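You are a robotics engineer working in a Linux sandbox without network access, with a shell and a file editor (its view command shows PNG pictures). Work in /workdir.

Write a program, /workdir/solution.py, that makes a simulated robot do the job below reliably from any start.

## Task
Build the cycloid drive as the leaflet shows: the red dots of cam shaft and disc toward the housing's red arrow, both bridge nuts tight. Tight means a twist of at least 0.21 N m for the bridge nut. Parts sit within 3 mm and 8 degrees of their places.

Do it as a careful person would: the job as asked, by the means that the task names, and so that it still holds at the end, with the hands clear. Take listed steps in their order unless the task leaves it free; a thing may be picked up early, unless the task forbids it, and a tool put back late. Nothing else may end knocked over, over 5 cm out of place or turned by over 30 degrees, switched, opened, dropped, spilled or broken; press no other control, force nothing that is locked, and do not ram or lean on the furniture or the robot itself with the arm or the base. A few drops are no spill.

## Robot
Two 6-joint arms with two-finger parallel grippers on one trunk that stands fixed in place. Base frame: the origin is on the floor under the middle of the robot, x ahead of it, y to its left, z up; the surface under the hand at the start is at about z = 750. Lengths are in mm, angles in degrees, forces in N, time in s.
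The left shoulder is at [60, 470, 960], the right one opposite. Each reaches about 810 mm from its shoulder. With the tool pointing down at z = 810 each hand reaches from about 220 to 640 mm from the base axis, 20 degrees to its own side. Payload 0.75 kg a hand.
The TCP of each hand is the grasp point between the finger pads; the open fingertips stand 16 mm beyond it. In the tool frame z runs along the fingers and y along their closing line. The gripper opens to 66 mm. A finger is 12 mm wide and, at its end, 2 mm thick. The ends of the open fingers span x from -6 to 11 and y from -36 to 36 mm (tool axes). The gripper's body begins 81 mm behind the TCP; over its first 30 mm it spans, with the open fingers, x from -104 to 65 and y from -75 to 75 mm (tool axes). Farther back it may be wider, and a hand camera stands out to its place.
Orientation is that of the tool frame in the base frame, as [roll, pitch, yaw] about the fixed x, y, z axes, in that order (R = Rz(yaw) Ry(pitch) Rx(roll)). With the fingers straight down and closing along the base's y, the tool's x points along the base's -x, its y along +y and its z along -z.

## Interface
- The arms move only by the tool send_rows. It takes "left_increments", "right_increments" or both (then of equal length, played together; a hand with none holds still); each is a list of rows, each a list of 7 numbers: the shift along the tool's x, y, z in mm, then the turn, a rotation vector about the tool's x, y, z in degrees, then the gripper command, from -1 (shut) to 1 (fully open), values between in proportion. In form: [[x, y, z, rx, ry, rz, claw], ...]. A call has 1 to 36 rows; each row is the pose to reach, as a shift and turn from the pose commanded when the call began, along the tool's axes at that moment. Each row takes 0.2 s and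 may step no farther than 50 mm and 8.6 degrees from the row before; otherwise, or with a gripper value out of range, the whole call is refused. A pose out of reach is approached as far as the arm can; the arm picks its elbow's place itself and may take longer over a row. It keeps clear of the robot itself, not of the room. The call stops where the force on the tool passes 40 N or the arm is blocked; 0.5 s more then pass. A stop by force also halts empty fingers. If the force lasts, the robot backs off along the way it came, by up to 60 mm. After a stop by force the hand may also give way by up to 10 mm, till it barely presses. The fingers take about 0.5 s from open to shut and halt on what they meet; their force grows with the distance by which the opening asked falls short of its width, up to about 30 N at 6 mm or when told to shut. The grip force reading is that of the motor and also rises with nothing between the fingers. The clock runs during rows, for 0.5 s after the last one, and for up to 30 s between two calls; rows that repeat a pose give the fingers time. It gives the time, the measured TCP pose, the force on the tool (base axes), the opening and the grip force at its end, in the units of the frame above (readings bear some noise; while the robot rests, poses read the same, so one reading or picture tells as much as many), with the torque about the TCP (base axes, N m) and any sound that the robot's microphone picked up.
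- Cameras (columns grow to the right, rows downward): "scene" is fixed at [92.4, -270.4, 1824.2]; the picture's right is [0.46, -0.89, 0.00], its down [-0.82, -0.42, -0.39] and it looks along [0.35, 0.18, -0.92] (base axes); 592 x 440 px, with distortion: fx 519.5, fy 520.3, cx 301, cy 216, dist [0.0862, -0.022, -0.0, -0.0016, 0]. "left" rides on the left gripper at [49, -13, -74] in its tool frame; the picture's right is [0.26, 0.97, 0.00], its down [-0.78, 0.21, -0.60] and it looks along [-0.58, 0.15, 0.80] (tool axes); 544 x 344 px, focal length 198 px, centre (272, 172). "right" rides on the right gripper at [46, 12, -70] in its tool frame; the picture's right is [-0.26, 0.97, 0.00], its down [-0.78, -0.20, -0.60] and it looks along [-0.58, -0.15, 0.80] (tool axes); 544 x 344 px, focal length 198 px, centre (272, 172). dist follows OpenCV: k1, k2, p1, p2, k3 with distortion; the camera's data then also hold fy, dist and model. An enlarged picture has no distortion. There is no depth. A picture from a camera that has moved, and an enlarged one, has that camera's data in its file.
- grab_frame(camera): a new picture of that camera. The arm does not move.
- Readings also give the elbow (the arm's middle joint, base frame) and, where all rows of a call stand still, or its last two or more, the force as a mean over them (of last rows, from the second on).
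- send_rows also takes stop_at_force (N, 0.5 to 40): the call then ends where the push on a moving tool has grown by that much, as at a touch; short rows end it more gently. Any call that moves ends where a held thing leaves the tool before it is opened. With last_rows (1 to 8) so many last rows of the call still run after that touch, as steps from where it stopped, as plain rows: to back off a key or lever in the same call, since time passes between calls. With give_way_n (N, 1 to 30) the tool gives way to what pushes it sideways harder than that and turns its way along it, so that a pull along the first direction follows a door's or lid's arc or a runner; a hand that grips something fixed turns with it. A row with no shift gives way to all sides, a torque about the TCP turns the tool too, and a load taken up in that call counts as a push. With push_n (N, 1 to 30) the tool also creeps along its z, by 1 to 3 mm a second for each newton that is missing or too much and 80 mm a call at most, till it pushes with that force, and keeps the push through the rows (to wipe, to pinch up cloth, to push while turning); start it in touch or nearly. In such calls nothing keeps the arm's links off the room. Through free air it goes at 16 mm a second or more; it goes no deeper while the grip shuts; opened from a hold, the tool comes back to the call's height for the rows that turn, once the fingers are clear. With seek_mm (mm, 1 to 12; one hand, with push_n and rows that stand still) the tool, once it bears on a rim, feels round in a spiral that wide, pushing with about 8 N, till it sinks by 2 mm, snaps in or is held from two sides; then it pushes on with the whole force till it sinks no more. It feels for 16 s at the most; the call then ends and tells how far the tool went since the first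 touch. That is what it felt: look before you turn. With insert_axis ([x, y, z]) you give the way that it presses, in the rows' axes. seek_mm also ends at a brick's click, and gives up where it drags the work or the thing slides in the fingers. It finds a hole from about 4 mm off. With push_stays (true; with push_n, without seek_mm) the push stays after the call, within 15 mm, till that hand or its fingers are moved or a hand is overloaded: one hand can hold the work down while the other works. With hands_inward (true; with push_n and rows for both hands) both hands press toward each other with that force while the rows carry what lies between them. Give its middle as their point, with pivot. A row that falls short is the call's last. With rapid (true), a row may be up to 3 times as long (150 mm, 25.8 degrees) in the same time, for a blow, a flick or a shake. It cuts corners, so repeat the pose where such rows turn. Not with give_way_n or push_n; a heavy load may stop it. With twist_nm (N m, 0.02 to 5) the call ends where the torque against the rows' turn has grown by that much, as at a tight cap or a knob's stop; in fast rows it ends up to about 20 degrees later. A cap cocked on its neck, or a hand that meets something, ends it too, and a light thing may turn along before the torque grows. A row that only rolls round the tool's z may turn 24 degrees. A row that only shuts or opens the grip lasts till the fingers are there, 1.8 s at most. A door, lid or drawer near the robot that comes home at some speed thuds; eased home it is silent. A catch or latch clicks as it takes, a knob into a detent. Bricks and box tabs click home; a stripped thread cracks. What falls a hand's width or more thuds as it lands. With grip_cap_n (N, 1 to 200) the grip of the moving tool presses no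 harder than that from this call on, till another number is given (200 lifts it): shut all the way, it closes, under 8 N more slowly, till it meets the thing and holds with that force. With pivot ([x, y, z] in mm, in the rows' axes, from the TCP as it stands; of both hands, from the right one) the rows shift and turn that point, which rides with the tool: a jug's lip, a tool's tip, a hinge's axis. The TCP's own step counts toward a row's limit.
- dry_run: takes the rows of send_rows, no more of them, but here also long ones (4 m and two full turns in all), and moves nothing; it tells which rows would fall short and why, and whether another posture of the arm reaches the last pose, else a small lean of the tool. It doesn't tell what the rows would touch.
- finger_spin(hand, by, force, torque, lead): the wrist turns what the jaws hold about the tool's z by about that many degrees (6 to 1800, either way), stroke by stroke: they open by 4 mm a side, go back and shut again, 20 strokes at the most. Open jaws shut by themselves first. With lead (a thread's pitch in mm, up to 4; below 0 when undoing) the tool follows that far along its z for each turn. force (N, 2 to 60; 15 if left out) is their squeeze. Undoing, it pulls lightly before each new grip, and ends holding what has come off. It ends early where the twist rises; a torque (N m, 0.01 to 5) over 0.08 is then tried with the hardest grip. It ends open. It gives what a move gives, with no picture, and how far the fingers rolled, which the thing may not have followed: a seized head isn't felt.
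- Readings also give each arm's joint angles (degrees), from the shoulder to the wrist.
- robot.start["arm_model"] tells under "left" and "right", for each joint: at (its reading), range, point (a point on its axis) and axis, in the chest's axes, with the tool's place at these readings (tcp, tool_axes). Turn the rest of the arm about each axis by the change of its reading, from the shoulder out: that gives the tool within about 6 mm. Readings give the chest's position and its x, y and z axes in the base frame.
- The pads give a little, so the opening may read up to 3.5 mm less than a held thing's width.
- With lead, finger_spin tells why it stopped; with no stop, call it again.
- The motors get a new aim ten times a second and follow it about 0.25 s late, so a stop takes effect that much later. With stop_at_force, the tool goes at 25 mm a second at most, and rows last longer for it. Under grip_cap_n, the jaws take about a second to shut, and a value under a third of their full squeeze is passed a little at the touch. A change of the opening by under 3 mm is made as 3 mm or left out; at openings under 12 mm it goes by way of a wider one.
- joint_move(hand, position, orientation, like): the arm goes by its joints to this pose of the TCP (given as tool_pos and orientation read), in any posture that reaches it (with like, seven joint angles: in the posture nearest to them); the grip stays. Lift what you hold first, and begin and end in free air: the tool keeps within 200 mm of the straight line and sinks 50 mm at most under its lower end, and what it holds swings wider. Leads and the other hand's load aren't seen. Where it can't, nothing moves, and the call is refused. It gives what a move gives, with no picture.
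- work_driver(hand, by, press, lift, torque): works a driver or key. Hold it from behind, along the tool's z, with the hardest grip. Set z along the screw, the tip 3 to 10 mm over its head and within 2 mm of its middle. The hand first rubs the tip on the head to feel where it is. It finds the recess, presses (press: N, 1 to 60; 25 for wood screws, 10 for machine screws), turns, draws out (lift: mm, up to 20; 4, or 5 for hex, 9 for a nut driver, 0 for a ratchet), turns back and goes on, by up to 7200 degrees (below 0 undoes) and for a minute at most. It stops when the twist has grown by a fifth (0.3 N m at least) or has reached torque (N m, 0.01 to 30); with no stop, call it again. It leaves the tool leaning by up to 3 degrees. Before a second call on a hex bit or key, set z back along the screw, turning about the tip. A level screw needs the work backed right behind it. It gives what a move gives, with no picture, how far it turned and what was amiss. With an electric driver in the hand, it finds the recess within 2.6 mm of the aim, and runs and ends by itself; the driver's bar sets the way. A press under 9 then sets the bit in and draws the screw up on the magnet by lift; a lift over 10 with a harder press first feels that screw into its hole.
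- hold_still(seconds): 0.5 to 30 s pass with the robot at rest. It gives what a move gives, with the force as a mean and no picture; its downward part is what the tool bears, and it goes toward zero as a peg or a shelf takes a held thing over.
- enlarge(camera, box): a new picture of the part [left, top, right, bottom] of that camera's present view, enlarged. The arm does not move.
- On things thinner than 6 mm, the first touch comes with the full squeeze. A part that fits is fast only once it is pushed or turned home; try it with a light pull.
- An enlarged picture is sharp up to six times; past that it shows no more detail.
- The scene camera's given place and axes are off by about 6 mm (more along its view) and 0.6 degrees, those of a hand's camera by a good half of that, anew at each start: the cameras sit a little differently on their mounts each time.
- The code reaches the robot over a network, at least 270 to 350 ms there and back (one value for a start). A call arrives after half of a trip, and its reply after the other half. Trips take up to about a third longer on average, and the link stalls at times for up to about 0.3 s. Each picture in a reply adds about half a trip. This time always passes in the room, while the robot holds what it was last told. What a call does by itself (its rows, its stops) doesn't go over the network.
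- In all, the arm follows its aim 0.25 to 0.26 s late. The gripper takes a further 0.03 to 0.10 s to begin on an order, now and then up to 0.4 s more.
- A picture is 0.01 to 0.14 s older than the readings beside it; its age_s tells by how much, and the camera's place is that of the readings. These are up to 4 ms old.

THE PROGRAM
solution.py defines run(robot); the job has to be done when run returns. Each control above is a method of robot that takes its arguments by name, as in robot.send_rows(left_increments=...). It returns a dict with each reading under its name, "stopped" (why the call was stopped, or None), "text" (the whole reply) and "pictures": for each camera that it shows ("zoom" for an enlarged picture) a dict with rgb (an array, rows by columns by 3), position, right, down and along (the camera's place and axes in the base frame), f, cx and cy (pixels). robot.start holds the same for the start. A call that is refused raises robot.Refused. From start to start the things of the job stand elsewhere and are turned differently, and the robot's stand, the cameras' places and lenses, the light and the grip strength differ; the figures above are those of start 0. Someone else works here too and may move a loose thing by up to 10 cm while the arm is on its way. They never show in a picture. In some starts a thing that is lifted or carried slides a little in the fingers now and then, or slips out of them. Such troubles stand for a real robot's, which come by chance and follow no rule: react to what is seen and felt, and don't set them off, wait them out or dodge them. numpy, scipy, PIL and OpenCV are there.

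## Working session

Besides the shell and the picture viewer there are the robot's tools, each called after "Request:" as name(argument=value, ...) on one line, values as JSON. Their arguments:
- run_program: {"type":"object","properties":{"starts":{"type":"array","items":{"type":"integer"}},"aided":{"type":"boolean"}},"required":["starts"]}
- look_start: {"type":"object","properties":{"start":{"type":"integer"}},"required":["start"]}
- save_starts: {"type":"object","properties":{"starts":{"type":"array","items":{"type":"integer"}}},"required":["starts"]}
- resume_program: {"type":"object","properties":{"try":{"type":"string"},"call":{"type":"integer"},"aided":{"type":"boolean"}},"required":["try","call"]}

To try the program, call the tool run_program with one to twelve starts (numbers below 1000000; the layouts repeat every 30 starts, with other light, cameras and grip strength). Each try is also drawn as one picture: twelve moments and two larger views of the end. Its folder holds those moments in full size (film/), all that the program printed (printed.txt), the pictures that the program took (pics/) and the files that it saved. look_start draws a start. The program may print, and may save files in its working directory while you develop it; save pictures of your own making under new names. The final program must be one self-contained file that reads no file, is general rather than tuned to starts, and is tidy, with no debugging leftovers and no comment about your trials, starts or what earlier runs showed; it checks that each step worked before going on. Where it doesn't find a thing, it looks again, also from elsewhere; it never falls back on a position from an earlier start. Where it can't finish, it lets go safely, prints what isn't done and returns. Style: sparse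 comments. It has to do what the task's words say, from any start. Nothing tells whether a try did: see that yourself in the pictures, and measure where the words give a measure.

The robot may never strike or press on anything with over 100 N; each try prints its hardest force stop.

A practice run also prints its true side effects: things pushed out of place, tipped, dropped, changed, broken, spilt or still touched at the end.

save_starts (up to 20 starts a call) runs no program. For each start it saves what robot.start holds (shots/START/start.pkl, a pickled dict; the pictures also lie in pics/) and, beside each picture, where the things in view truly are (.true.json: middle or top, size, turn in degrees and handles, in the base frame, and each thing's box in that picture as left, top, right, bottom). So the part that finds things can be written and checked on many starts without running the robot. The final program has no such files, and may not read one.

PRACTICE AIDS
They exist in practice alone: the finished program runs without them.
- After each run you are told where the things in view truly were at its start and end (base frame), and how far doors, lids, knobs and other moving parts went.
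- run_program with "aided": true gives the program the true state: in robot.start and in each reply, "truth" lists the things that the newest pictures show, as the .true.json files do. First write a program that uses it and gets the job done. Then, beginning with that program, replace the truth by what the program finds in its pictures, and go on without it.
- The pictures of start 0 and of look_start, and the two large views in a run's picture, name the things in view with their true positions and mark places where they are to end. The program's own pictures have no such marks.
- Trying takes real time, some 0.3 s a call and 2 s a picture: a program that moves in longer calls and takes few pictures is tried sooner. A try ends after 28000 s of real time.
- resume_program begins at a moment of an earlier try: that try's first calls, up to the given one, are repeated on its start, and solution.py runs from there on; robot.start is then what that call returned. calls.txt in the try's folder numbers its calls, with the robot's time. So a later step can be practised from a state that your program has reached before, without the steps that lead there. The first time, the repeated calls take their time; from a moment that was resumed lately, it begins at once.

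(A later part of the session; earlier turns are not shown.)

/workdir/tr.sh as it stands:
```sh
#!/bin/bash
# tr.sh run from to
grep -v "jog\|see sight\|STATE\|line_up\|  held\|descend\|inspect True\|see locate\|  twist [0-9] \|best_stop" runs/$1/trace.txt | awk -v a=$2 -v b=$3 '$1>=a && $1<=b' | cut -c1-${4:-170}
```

```bash
cd /workdir; cat src/10_geometry.py src/20_parts.py src/30_view.py
```

```text
"""Assembles the cycloid drive with two soft arms and their hand cameras.

Lengths are in mm, angles in radians. A pose is a 4 x 4 matrix. A part's frame has its origin in
the middle of its foot, z up its axis and x toward its red mark.
"""
import collections
import contextlib
import copy
import functools
import itertools

import cv2
import numpy as np
from scipy.optimize import least_squares
from scipy.spatial import ConvexHull
from scipy.spatial.transform import Rotation

DEG = np.pi / 180
X, Y, Z = np.eye(3)


# ---------------------------------------------------------------- geometry

def unit(v):
    return v / (np.linalg.norm(v, axis=-1, keepdims=True) + 1e-12)


def norm(v):
    return float(np.linalg.norm(v))


def wrap(angle, period=2 * np.pi):
    return (angle + period / 2) % period - period / 2


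def heading(v):
    return float(np.arctan2(v[1], v[0]))


def polar(radius, angle, z=0.0):
    return np.stack(np.broadcast_arrays(radius * np.cos(angle), radius * np.sin(angle), z), -1)


def shift(v):
    pose = np.eye(4)
    pose[:3, 3] = v
    return pose


def turn(vector):
    pose = np.eye(4)
    pose[:3, :3] = cv2.Rodrigues(np.asarray(vector, float))[0]
    return pose


def turn_of(pose):
    return Rotation.from_matrix(pose[:3, :3]).as_rotvec()


def inverse(pose):
    out = np.eye(4)
    out[:3, :3] = pose[:3, :3].T
    out[:3, 3] = -pose[:3, :3].T @ pose[:3, 3]
    return out


def carry(pose, points):
    return np.asarray(points, float) @ pose[:3, :3].T + pose[:3, 3]


def nudge(pose, step):
    """Shifts by step[:3] and turns by step[3:] about the pose's origin, along the outer axes."""
    out = turn(step[3:]) @ pose
    out[:3, 3] = pose[:3, 3] + step[:3]
    return out


def gap(pose, other):
    """The nudge that takes pose to other."""
    return np.r_[other[:3, 3] - pose[:3, 3], turn_of(other @ inverse(pose))]


def lean(pose):
    return float(np.arccos(np.clip(pose[2, 2], -1, 1)))


def lies(pose):
    return bool(abs(pose[2, 2]) < 0.7)


def yaw_of(pose):
    return float(np.arctan2(pose[1, 0] - pose[0, 1], pose[0, 0] + pose[1, 1]))


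def standing(position, yaw=0.0):
    return shift(position) @ turn(Z * yaw)


def upright(pose, z):
    return standing([*pose[:2, 3], z], yaw_of(pose))


class Solid:
    """A convex body, as the planes that bound it."""

    def __init__(self, corners):
        self.corners = np.asarray(corners, float)
        self.planes = np.unique(ConvexHull(self.corners).equations.round(5), axis=0)
        self.middle = (self.corners.min(0) + self.corners.max(0)) / 2
        self.radius = np.linalg.norm(self.corners - self.middle, axis=1).max()

    def distance(self, points):
        return (points @ self.planes[:, :3].T + self.planes[:, 3]).max(-1)

    def hides(self, points, eye, margin):
        ray = eye - points
        along = np.clip(((self.middle - points) * ray).sum(1) / (ray * ray).sum(1), 0, 1)
        off = np.linalg.norm(points + along[:, None] * ray - self.middle, axis=1)
        near = off < self.radius + abs(margin)
        if near.any():
            start = points[near] @ self.planes[:, :3].T + self.planes[:, 3] - margin
            slope = ray[near] @ self.planes[:, :3].T
            slope[np.abs(slope) < 1e-9] = 1e-9
            cut = -start / slope
            enter = np.where(slope < 0, cut, 0).max(1)
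            leave = np.where(slope > 0, cut, 1).min(1)
            near[near] = np.maximum(enter, 0) < np.minimum(leave, 1)
        return near


def block(low, high):
    return Solid(list(itertools.product(*zip(low, high))))


class Shape:
    """The edges that a thing shows and the solids that it is made of."""

    def __init__(self, step=1.5):
        self.step = step
        self.points = np.zeros((0, 3))
        self.tangents = np.zeros((0, 3))
        self.rods = []
        self.solids = []

    def edge(self, points, tangents):
        self.points = np.r_[self.points, points]
        self.tangents = np.r_[self.tangents, np.broadcast_to(unit(tangents), points.shape)]
        return self

    def spread(self, length):
        count = max(2, int(length / self.step + 0.37))
        return (np.arange(count) + 0.5) / count

    def line(self, a, b):
        a, b = np.asarray(a, float), np.asarray(b, float)
        return self.edge(a + self.spread(norm(b - a))[:, None] * (b - a), b - a)

    def polygon(self, corners):
        for a, b in zip(corners, np.roll(corners, -1, 0)):
            self.line(a, b)
        return self

    def circle(self, radius, z, at=(0, 0)):
        angle = self.spread(2 * np.pi * radius) * 2 * np.pi
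        return self.edge(polar(radius, angle, z) + [at[0], at[1], 0], polar(1, angle + np.pi / 2))

    def rod(self, radius, low, high, at=(0, 0), chamfers=(0, 0), rims=(True, True)):
        rings = []
        for z, way, chamfer, rim in zip((low, high), (1, -1), chamfers, rims):
            for r, h in sorted({(radius - chamfer, z), (radius, z + way * chamfer)}):
                rings.append(polar(r, np.arange(24) * np.pi / 12, h) + [at[0], at[1], 0])
                if rim:
                    self.circle(r, h, at)
        self.rods.append((radius, low + chamfers[0], high - chamfers[1], np.array([at[0], at[1], 0.0])))
        self.solids.append(Solid(np.concatenate(rings)))
        return self

    def slab(self, x, y, low, high):
        self.solids.append(block((-x, -y, low), (x, y, high)))
        return self.polygon(np.array([(x, y, high), (-x, y, high), (-x, -y, high), (x, -y, high)]))

    def hides(self, points, eye, margin):
        hidden = np.zeros(len(points), bool)
        for solid in self.solids:
            hidden |= solid.hides(points, eye, margin)
        return hidden

    def outline(self, eye):
        """The edge points that face the eye, and their tangents."""
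        points, tangents = [self.points], [self.tangents]
        for radius, low, high, at in self.rods:
            way = eye - at
            half = np.arccos(min(1.0, radius / (np.hypot(way[0], way[1]) + 1e-9)))
            z = low + self.spread(high - low) * (high - low)
            for side in (half, -half):
                points.append(polar(radius, heading(way) + side, z) + at)
                tangents.append(np.tile(Z, (len(z), 1)))
        points, tangents = np.concatenate(points), np.concatenate(tangents)
        front = ~self.hides(points, eye, -0.15)
        return points[front], tangents[front]


# ---------------------------------------------------------------- parts

TABLE = 750.0
MAT_SIDE, MAT_HEIGHT, RAILS = 240.0, 8.0, 7.0
PLATE = 25.8
RING = polar(45.0, np.arange(9) * 40 * DEG)
DRIVE_PINS = polar(29.1, (22.5 + 90 * np.arange(4)) * DEG)
POSTS = np.array([(0, 68.0, 0), (0, -68.0, 0)])
ECCENTRIC = 3.0
CAM_FOOT, CAM_TOP, SHAFT_TOP = 7.8, 27.6, 55.7
BAR = np.array([(0, 1, 0), (3.7, 1, 0), (3.7, -1, 0), (0, -1, 0)]) + Z * (SHAFT_TOP + 0.1)
BRIDGE_LEVEL, NUT_LEVEL, STUD = 26.3, 36.3, 45.35


class Kind:
    """What all parts of one sort share.

    period: the turn about z after which it looks the same, 0 for any.
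    width, level: the width between the fingers, and the height at which their tips hold it.
    slant: a tilt of the hand that is still fine for fitting it.
    marks: points that are red.
    detail: the most pixels to a mm at which its outline is smooth.
    least: the score from which close looks count as having seen it.
    """

    def __init__(self, name, shape, period=0.0, width=0.0, level=0.0, slant=10 * DEG, marks=(), stain=None,
                 rolls=False, reversible=False, detail=30.0, least=0.6):
        self.name, self.shape, self.period = name, shape, period
        self.width, self.level, self.slant = width, level, slant
        self.marks = np.array(marks, float).reshape(-1, 3)
        self.stain, self.detail, self.least = stain, detail, least
        self.rolls, self.reversible = rolls, reversible
        self.corners = np.concatenate([solid.corners for solid in shape.solids])
        self.height = self.corners[:, 2].max()
        self.radius = np.linalg.norm(self.corners[:, :2], axis=1).max()
        self.middle = Z * self.height / 2
        self.span = 2 * np.linalg.norm(self.corners - self.middle, axis=1).max()
        self.flip = shift(2 * self.middle) @ turn(X * np.pi)

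    def resting(self, axes):
        """The pose with these axes in which it rests over the origin."""
        pose = axes @ shift(-self.middle)
        return shift(-Z * carry(pose, self.corners)[:, 2].min()) @ pose


def housing_shape():
    shape = Shape(2.0).slab(64, 82, 12, PLATE)
    shape.solids.append(block((-66, -85, 0), (66, 85, 12)))
    shape.circle(5.17, PLATE)
    for hole in RING:
        shape.circle(6.17, PLATE, hole)
    for post in POSTS:
        shape.rod(7.5, PLATE, PLATE + BRIDGE_LEVEL, post, rims=(False, True))
        shape.rod(3.0, PLATE + BRIDGE_LEVEL, PLATE + STUD, post, chamfers=(0, 1.05), rims=(False, True))
    return shape.polygon(np.array([(53.55, 0, 0), (63, 6, 0), (63, -6, 0)]) + Z * (PLATE + 0.25))


def shaft_shape():
    shape = Shape(1.2).rod(5, 0, CAM_FOOT, chamfers=(1.2, 0), rims=(True, False))
    shape.rod(9, CAM_FOOT, CAM_TOP, (ECCENTRIC, 0), chamfers=(0, 1.15)).circle(2.3, CAM_TOP + 0.1, (7.95, 0))
    shape.rod(5, CAM_TOP, SHAFT_TOP, chamfers=(0, 1.2), rims=(False, True))
    bar = Shape(0.6).polygon(BAR)
    return shape.edge(bar.points, bar.tangents)


def disc_shape():
    t = np.arange(150) * 2 * np.pi / 150
    tangent = unit(polar(45, t + np.pi / 2) - polar(9 * ECCENTRIC, 9 * t + np.pi / 2))
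    profile = polar(45, t) - polar(ECCENTRIC, 9 * t) - 6.65 * np.cross(tangent, Z)
    shape = Shape(2.0).edge(profile + Z * 8.1, tangent).rod(19.4, 8.1, 20, rims=(False, True))
    shape.solids.append(Solid([p + Z * z for p in profile[::3] for z in (0, 8.1)]))
    for hole in DRIVE_PINS:
        shape.circle(6.65, 8.1, hole).circle(6.65, 0, hole)
    shape.edge(profile, tangent).circle(15.4, 0)
    return shape.circle(15.4, 20).circle(3.35, 8.2, (29.5, -2.65)).circle(5.25, 8.2, (29.5, -2.65))


def flange_shape():
    shape = Shape(2.0).rod(36, 17.3, 22.3).rod(14, 22.3, 42.5, rims=(False, True))
    shape.solids += flange_pins().solids
    return shape.circle(5.43, 42.5).circle(5.43, 17.3)


def flange_pins():
    shape = Shape(0.7)
    for pin in DRIVE_PINS:
        shape.rod(3.0, 0, 17.3, pin, chamfers=(0.8, 0), rims=(False, False))
    return shape


def bridge_shape():
    shape = Shape(2.0).slab(22.6, 80, 0, 10).circle(14.7, 10)
    for post in POSTS:
        shape.circle(3.6, 10, post)
    return shape


def nut_shape():
    return Shape(1.5).rod(15.05, 4.7, 15).rod(7.5, 0, 4.7).circle(3.05, 15).circle(3.05, 0)


def mat_shape():
    return Shape(6.0).slab(MAT_SIDE / 2, MAT_SIDE / 2, 0, MAT_HEIGHT)


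HOUSING = Kind("housing", housing_shape(), 2 * np.pi, marks=[(60, 0, PLATE + 0.3)])
MAT = Kind("mat", mat_shape(), np.pi / 2)
STAND = Kind("stand", Shape(1.5).rod(15, 0, 6).circle(6, 6), stain="dark")
PIN = Kind("ring pin", Shape(1.2).rod(6, 0, 26, chamfers=(1.2, 1.2)), 0, 12, 15, 24 * DEG,
           rolls=True, reversible=True, least=0.5)
SHAFT = Kind("cam shaft", shaft_shape(), 2 * np.pi, 10, 41, 20 * DEG,
             [(7.95, 0, CAM_TOP + 0.2), (2, 0, SHAFT_TOP + 0.2)], "dark", rolls=True, least=0.42)
BUSH = Kind("bush", Shape(1.5).rod(15, 0, 19.2).circle(9.45, 19.2).circle(9.45, 0), 0, 30, 9, 14 * DEG,
            stain="warm", rolls=True, reversible=True)
DISC = Kind("lobed disc", disc_shape(), 2 * np.pi, 38.8, 13, marks=[(29.5, -2.65, 8.3)], stain="warm")
FLANGE = Kind("output flange", flange_shape(), np.pi / 2, 28, 29)
BRIDGE = Kind("bridge plate", bridge_shape(), np.pi, 45.2, 3, 3.5 * DEG, stain="blue")
SHAFT_END = Kind("shaft end", Shape(0.6).circle(5.43, 0).rod(5, 0, 2.7, chamfers=(0, 1.2), rims=(False, True)))
NUT = Kind("bridge nut", nut_shape(), 0, 30.5, 7, 4 * DEG, stain="warm", rolls=True, detail=1.6)


class Thing:
    """A part, with its pose and the covariance of a nudge from that pose.

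    A held one has its pose in the tool's frame, a width between the fingers, and an origin that it was taken from.
    """

    def __init__(self, kind, pose, place=3.0, angle=3 * DEG):
        self.kind, self.shape, self.pose = kind, kind.shape, pose
        self.width, self.origin = kind.width, None
        self.doubt(place, angle)

    def doubt(self, place, angle):
        self.spread = np.diag(np.r_[np.ones(3) * place, np.ones(3) * angle] ** 2)

    def turn_by(self, vector):
        self.pose = shift(self.middle) @ turn(vector) @ shift(-self.middle) @ self.pose

    def learn(self, firmness, pull):
        self.spread = np.linalg.inv(np.linalg.inv(self.spread) + firmness)
        self.pose = nudge(self.pose, self.spread @ pull)

    @property
    def middle(self):
        return carry(self.pose, self.kind.middle)

    @property
    def corners(self):
        return carry(self.pose, self.kind.corners)

    @property
    def body(self):
        return self.shape, self.pose


# ---------------------------------------------------------------- the hand

TIP = 16.0
PAD_X = 3.3
PAD = np.array([PAD_X, 0, TIP - 2])
FINGER_SECTIONS = [(TIP, -1.7, 8.3, 0.0, 1.7), (-15, -12.3, 14.8, 3.15, 14.9), (-33, -18, 27, 5, 24),
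                   (-50, -18, 30, 5, 26), (-81, -18, 20, 5, 26)]


def finger_corners(section, side, opening):
    z, back, front, inner, outer = section
    return np.array([(x, side * (opening / 2 + y), z)
                     for x, y in ((back, inner), (front, inner), (front, outer), (back, outer))])


def finger_solids(opening):
    shape = Shape()
    for side in (1, -1):
        rings = [finger_corners(section, side, opening) for section in FINGER_SECTIONS]
        shape.solids += [Solid(np.concatenate(part)) for part in (rings[:2], rings[1:3], rings[2:])]
    return shape


def finger_edges(opening):
    shape = Shape(1.0)
    for side in (1, -1):
        tip, root = (finger_corners(section, side, opening) for section in FINGER_SECTIONS[:2])
        shape.line(tip[0], tip[1]).line(tip[0], root[0]).line(tip[2], root[2])
    return shape


def finger_points(opening):
    points = []
    for side in (1, -1):
        rings = np.array([finger_corners(section, side, opening) for section in FINGER_SECTIONS])
        rings = np.concatenate([rings, (rings + np.roll(rings, 1, 1)) / 2], 1)
        for low, high, count in zip(rings, rings[1:], (6, 2, 2, 2)):
            points += [low + (high - low) * k / count for k in range(count)]
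    return np.concatenate(points)


def lattice(xs, ys, zs):
    return np.array(list(itertools.product(xs, ys, zs)), float)


BODY_POINTS = np.concatenate([
    lattice((-25, 0, 25), np.linspace(-75, 75, 7), (-81, -110)),
    lattice((40, 68), (-28, 0, 28), (-68, -95)),
    lattice((-104, -80, -55), (-32, 0, 32), (-85,)),
    lattice((-120,), (-32, 0, 32), (-105, -130, -155)),
    lattice((-35, 0, 35), (-35, 0, 35), (-140, -170, -200, -230)),
])


# ---------------------------------------------------------------- pictures

def sample(image, uv):
    uv = np.ascontiguousarray(uv, np.float32)
    flat = uv.reshape(-1, 2)
    padded = np.zeros(((len(flat) // 256 + 1) * 256, 2), np.float32)
    padded[:len(flat)] = flat
    out = cv2.remap(image, padded.reshape(-1, 256, 2), None, cv2.INTER_LINEAR)
    return out.reshape((len(padded),) + image.shape[2:])[:len(flat)].reshape(uv.shape[:-1] + image.shape[2:])


class Image:
    def __init__(self, rgb):
        self.rgb = rgb


@functools.lru_cache(maxsize=8)
def reduced(image, factor):
    return Image(cv2.resize(image.rgb.astype(np.float32), None, fx=factor, fy=factor, interpolation=cv2.INTER_AREA))


@functools.lru_cache(maxsize=10)
def edge_maps(image):
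    """The squared gradient as size and doubled direction, its noise level, and the clear directions."""
    smooth = cv2.GaussianBlur(np.sqrt(image.rgb.astype(np.float32) + 4), (0, 0), 1.0)
    gx = cv2.Scharr(smooth, cv2.CV_32F, 1, 0, scale=1 / 32)
    gy = cv2.Scharr(smooth, cv2.CV_32F, 0, 1, scale=1 / 32)
    ones = np.ones((1, 3), np.float32)
    xx, yy, xy = (cv2.transform(a * b, ones) for a, b in ((gx, gx), (gy, gy), (gx, gy)))
    field = cv2.merge([xx + yy, xx - yy, 2 * xy])
    grain = float(np.median(field[::3, ::3, 0])) + 2e-4
    return field, grain, field[..., 1:] / (field[..., :1] + 6 * grain)


def doubled(normals):
    return np.stack([normals[..., 0] ** 2 - normals[..., 1] ** 2, 2 * normals[..., 0] * normals[..., 1]], -1)


class View:
    """A picture, the camera's pose, and the bodies before the lens in the camera's frame."""

    def __init__(self, image, focal, centre, pose, screens=(), arm=None):
        self.image, self.rgb, self.size = image, image.rgb, np.array(image.rgb.shape[1::-1])
        self.focal, self.centre, self.pose, self.screens = focal, np.asarray(centre, float), pose, list(screens)
        self.arm, self.joints = arm, arm and arm.joints

    @property
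    def eye(self):
        return self.pose[:3, 3]

    def seen_from(self, pose):
        other = copy.copy(self)
        other.pose = pose
        return other

    def coarse(self, point, scale):
        """The same view with about so many pixels to a mm at that point."""
        k = 2 ** (-max(0, round(2 * np.log2(self.scale(point) / scale))) / 2)
        if k == 1:
            return self
        return View(reduced(self.image, k), self.focal * k, (self.centre + 0.5) * k - 0.5, self.pose, self.screens)

    def local(self, points):
        return (points - self.eye) @ self.pose[:3, :3]

    def project(self, points):
        local = self.local(points)
        return self.focal * local[..., :2] / np.maximum(local[..., 2:], 1) + self.centre

    def rays(self, uv):
        flat = (np.asarray(uv, float) - self.centre) / self.focal
        return np.concatenate([flat, np.ones(flat.shape[:-1] + (1,))], -1) @ self.pose[:3, :3].T

    def on_level(self, uv, z):
        rays = self.rays(uv)
        return self.eye + rays * ((z - self.eye[2]) / np.minimum(rays[..., 2:], -1e-3))

    def scale(self, point):
        return self.focal / max(self.local(point)[2], 1)

    def shows(self, points, others=(), border=3):
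        uv = self.project(points)
        seen = ((uv > border) & (uv < self.size - 1 - border)).all(1) & (self.local(points)[:, 2] > 20)
        bodies = [(shape, self.pose @ pose, 0.8) for shape, pose in self.screens]
        for shape, pose, margin in bodies + [(shape, pose, 0.3) for shape, pose in others]:
            if seen.any():
                back = inverse(pose)
                seen[seen] = ~shape.hides(carry(back, points[seen]), carry(back, self.eye), margin)
        return seen

    def place(self, outline, pose):
        """An outline's points in the room, and their normals in the picture."""
        points, tangents = carry(pose, outline[0]), outline[1] @ pose[:3, :3].T
        along = self.project(points + 0.1 * tangents) - self.project(points)
        return points, unit(along[:, ::-1] * [1, -1])

    def contour(self, shape, pose, others=()):
        """The part of the outline that is in sight, and its share of the whole."""
        points, normals = self.place(shape.outline(carry(inverse(pose), self.eye)), pose)
        seen = self.shows(points, others)
        return points[seen], normals[seen], float(seen.mean())

    def scan(self, points, normals, offsets):
        """How well the picture's edges agree with a contour, for each of these shifts of it."""
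        local = self.local(points).astype(np.float32)
        moves = (offsets @ self.pose[:3, :3]).astype(np.float32)
        x, y, z = (moves[:, k, None] + local[:, k] for k in range(3))
        zoom = np.float32(self.focal) / np.maximum(z, 1)
        u, v = x * zoom + np.float32(self.centre[0]), y * zoom + np.float32(self.centre[1])
        flow = cv2.remap(edge_maps(self.image)[2], u, v, cv2.INTER_LINEAR)
        return flow.reshape(len(moves), -1) @ doubled(normals).astype(np.float32).ravel() / len(points)

    def edges(self, uv, normals, span):
        """How far along each normal the picture has an edge, and how clear that edge is."""
        steps = np.arange(-np.ceil(span) - 1, np.ceil(span) + 1.1, 0.5)
        field, grain, _ = edge_maps(self.image)
        field = sample(field, uv[:, None] + steps[:, None] * normals[:, None])
        across = (field[..., 1:] * doubled(normals)[:, None]).sum(-1)
        size = np.sqrt(np.maximum(field[..., 0] + across, 0) / 2)
        clear = np.maximum(across, 0) / (field[..., 0] + 12 * grain)
        peak = (size[:, 2:-2] >= size[:, 1:-3]) & (size[:, 2:-2] >= size[:, 3:-1])
        merit = peak * clear[:, 2:-2] * size[:, 2:-2] ** 0.4 * np.exp(-0.7 * (steps[2:-2] / span) ** 2)
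        row, best = np.arange(len(uv)), merit.argmax(1) + 2
        before, at, after = size[row, best - 2], size[row, best], size[row, best + 2]
        fine = np.clip(0.5 * (before - after) / np.minimum(before - 2 * at + after, -1e-9), -0.7, 0.7)
        return steps[best] + fine, clear[row, best] * (merit.max(1) > 0)

    def slopes(self, points, normals, origin):
        """How each edge point moves along its normal with a nudge about origin."""
        local = self.local(points)
        inner = np.c_[normals, -(normals * local[:, :2]).sum(1) / local[:, 2]] * self.focal / local[:, 2:]
        outer = inner @ self.pose[:3, :3].T
        return np.c_[outer, np.cross(points - origin, outer)]

    def likely(self, kind, points):
        """Whether the picture around each point has the edges and the colour for such a part."""
        def share(sign, window):
            size = max(3, int(window * self.scale(points.mean(0))))
            return sample(cv2.blur(sign.astype(np.float32), (size, size)), self.project(points))

        r, g, b = cv2.split(self.rgb.astype(np.float32))
        good = share(np.linalg.norm(edge_maps(self.image)[2], axis=2) > 0.6, min(kind.span, 60)) > 0.12
        if kind.stain == "dark":
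            around = cv2.medianBlur(g.astype(np.uint8), int(35 * self.scale(points.mean(0))) * 2 + 1)
            good &= share(g < 0.7 * around, 18) > 0.35
        elif kind.stain:
            good &= share(r > 1.5 * b + 4 if kind.stain == "warm" else b > 1.45 * r + 4, kind.radius * 1.5) > 0.25
        return good

    def redness(self, points, others=()):
        """For the points in sight, whether each is red."""
        r, g, b = sample(self.rgb.astype(np.float32), self.project(points[self.shows(points, others)])).T
        return (r > 1.6 * g + 5) & (g < 1.35 * b + 10)


# ---------------------------------------------------------------- fitting shapes to pictures

class Fit:
    """A shape's pose in one view, how firmly the view fixes it, and how well the edges agree."""

    def __init__(self, view, shape, pose, prior, firmness, others=(), spans=(1.6, 0.9, 0.5, 0.3)):
        self.view, self.pose, self.score, self.share = view, pose, 0.0, 0.0
        self.firmness, self.pull = np.zeros((6, 6)), np.zeros(6)
        for span in spans:
            points, normals, self.share = view.contour(shape, self.pose, others)
            if len(points) < 12:
                self.score = 0.0
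                return
            span = max(2.0, span * view.scale(points.mean(0)))
            offsets, clear = view.edges(view.project(points), normals, span)
            slopes = view.slopes(points, normals, self.pose[:3, 3])
            back, step = firmness @ gap(self.pose, prior), np.zeros(6)
            for soft in (1.0, 0.6, 0.4, 0.3):
                weight = clear / (1 + ((offsets - slopes @ step) / (soft * span)) ** 2)
                self.firmness = slopes.T @ (slopes * weight[:, None])
                step = np.linalg.solve(self.firmness + firmness, slopes.T @ (weight * offsets) + back)
            misses = offsets - slopes @ step
            self.pull = slopes.T @ (weight * misses)
            self.pose = nudge(self.pose, step)
            self.score = float((np.sqrt(clear) * np.exp(-0.5 * (misses / (0.5 * span)) ** 2)).mean())

    def softened(self, slack):
        """Firmness and pull, given that the camera's own pose is known only so well."""
        ease = np.linalg.inv(np.eye(6) + self.firmness * slack ** 2)
        firmness = ease @ self.firmness
        return (firmness + firmness.T) / 2, ease @ self.pull


def grid(reach, step, axes=(X, Y)):
    line = np.arange(-round(reach / step), round(reach / step) + 1) * step
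    a, b = (v.ravel() for v in np.meshgrid(line, line))
    return a[:, None] * axes[0] + b[:, None] * axes[1]


def match(view, shape, poses, offsets, step, others=(), keep=3):
    """The best of these poses, each moved by its best offset."""
    found = []
    for pose in poses:
        small = view.coarse(pose[:3, 3], 1.8 / step)
        points, normals, share = small.contour(shape, pose, others)
        if len(points) >= 12:
            thin = slice(None, None, len(points) // 120 + 1)
            scores = small.scan(points[thin], normals[thin], offsets)
            found.append((float(scores.max()) * min(1.0, 2 * share), shift(offsets[scores.argmax()]) @ pose))
    return sorted(found, key=lambda item: -item[0])[:keep]
```

```bash
cd /workdir; ./tr.sh 050_start141 1690 1900 190
```

```text
  1701 #857   set_down [ 300. -350.  758.] 0 0
  1710 #861   study output flange k160 n2 sc 0.81 [ 299.51 -348.76  779.47] lean 0.1 d [-0.97  1.05  0.22 -0.09 -0.08 -0.  ]
  1720 #867   see align_flange output flange k162 sc 0.84 sh 1.00 d [ 0.48  0.07 -0.11 -0.08 -0.36  0.  ]
  1720 #867   see align_flange output flange k163 sc 0.88 sh 1.00 d [ 0.58  0.4   0.36  0.06 -0.29 -0.  ]
  1720 #867   see align_flange output flange k164 sc 0.85 sh 0.95 d [ 0.07  0.53 -0.15  0.14 -0.23 -0.  ]
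  1720 #867   flange yaw 178.5 k165 [ 41.  -4.   9.  12.   5.   5. -11. -10. -10. -13. -16. -17. -17. -17. -19. -17. -18. -17. -20. -21. -17. -14. -17. -14.  -6.   2.   4.   5.  -0.  31.] 46
  1720 #867   any_grip 0.3 right width 28 at [ 0.  0. 30.] hand tilt 0
  1727 #870   see grip output flange k168 sc 0.79 sh 0.97 d [-0.12 -0.04  0.29 -0.21 -0.18 -0.  ]
  1734 #874   grip right output flange [ 300. -349.  779.] lean 0 tilt 0 [ 0.16  0.01 -0.09  0.44 -1.01 -0.04] F[-2. -1.  1.] op27.2
  1749 #882   enter True 27.900000000000006 [ 0.2   0.34 24.01  0.61 -0.08]
  1755 #884   press True [0.83 2.18 0.33 0.49 0.09] F[-5. -6. 15.] op27.4
  1755 #885   inspect False [ 2.62 -0.01 10.67] [ 0.03  0.01 -1.  ]
  1755 #885   level True 1.2
  1762 #888 STOPPED send_rows stopped in row 8 (right hand): the force on the tool passed its limit at 40 N (the readings are from after the stop); the commanded pose is now the measured one
  1765 #890   wiggle raised Stopped('stopped in row 8 (right hand): the force on the tool passed its limit at 40 N (the readings are from after the stop); the commanded pose is now the measu
  1765 #890   press raised Stopped('stopped in row 8 (right hand): the force on the tool passed its limit at 40 N (the readings are from after the stop); the commanded pose is now the measur
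  1765 #890   seat raised Stopped('stopped in row 8 (right hand): the force on the tool passed its limit at 40 N (the readings are from after the stop); the commanded pose is now the measure
  1765 #890   insert raised Stopped('stopped in row 8 (right hand): the force on the tool passed its limit at 40 N (the readings are from after the stop); the commanded pose is now the measu
  1786 #901 STOPPED send_rows stopped in row 7 (right hand): the force on the tool passed its limit at 40 N (the readings are from after the stop); the commanded pose is now the measured one
  1786 #901 ASTRAY right 10 from [58. 43. 72.  3. 66. 48.] aim [59. 48. 73.  3. 66. 47.] is [58. 43. 72.  3. 66. 48.] rep [58.  32.   0.  83.   2.9 66.1 47.4] ["right joints allow a turn abo
  1789 #903   enter raised Stopped('stopped in row 7 (right hand): the force on the tool passed its limit at 40 N (the readings are from after the stop); the commanded pose is now the measur
  1789 #903   seat raised Stopped('stopped in row 7 (right hand): the force on the tool passed its limit at 40 N (the readings are from after the stop); the commanded pose is now the measure
  1789 #903   insert raised Stopped('stopped in row 7 (right hand): the force on the tool passed its limit at 40 N (the readings are from after the stop); the commanded pose is now the measu
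  1811 #914 STOPPED send_rows stopped in row 8 (right hand): the force on the tool passed its limit at 40 N (the readings are from after the stop); the commanded pose is now the measured one
  1815 #916   enter raised Stopped('stopped in row 8 (right hand): the force on the tool passed its limit at 40 N (the readings are from after the stop); the commanded pose is now the measur
  1815 #916   seat raised Stopped('stopped in row 8 (right hand): the force on the tool passed its limit at 40 N (the readings are from after the stop); the commanded pose is now the measure
  1815 #916   insert raised Stopped('stopped in row 8 (right hand): the force on the tool passed its limit at 40 N (the readings are from after the stop); the commanded pose is now the measu
  1833 #923   set_down [ 300. -350.  758.] 0 True
  1842 #927   study output flange k176 n2 sc 0.81 [ 301.08 -352.22  779.61] lean 0.1 d [ 0.58 -2.47  0.36 -0.08 -0.1  -0.  ]
  1852 #933   see align_flange output flange k178 sc 0.85 sh 1.00 d [ 0.76  0.21 -0.22 -0.08 -0.35  0.  ]
  1852 #933   see align_flange output flange k179 sc 0.89 sh 1.00 d [ 0.69  0.09  0.21  0.06 -0.31 -0.  ]
  1852 #933   see align_flange output flange k180 sc 0.86 sh 0.96 d [ 0.22  0.59 -0.37  0.12 -0.24 -0.  ]
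  1852 #933   flange yaw -179.8 k181 [ 45.  17.   0.  12.  11.   8. -17.  -8. -11. -15. -20. -19. -23. -24. -21. -21. -22. -22. -21. -20. -20. -18. -14. -11.  -9.   2.   3.  10.  -0.   6.] 4
  1852 #933   any_grip 0.4 right width 28 at [ 0.  0. 30.] hand tilt 0
  1860 #936   see grip output flange k184 sc 0.77 sh 0.97 d [ 0.27  0.1   0.5   0.22 -0.01  0.  ]
  1867 #940   grip right output flange [ 301. -352.  779.] lean 0 tilt 0 [-0.91 -1.67 -0.95  0.23 -0.43  0.25] F[-2.  0.  2.] op27.2
  1885 #950   enter True 27.900000000000006 [ 0.34  0.4  24.18  0.69  0.08]
  1889 #951   press True [-0.66 -0.16 -0.48  0.19 -0.17] F[ 1.  1. 12.] op27.2
  1889 #952   level True 0.2
  1889 #952   seat True [-0.73 -0.65 -0.21  0.25 -0.17]
  1889 #952   insert True F[ 1.  1. 12.] op27.2
  1895 #956   locate (array([ 0.16,  0.86, -0.26]), 0.4) output flange yaw -0.2 None
  1895 #956   confirm True
  1895 #956   install DONE output flange cpu 235
  1895 #958   locate (array([0.17, 0.21, 0.01]), 0.4) cam shaft yaw -17.1 None
  1895 #959   bar k192 sc 0.96 sh 1.00 scale 9.1 yaw -19.3 d [-1.65 -1.5   4.    0.01 -0.02 -2.19] None
```

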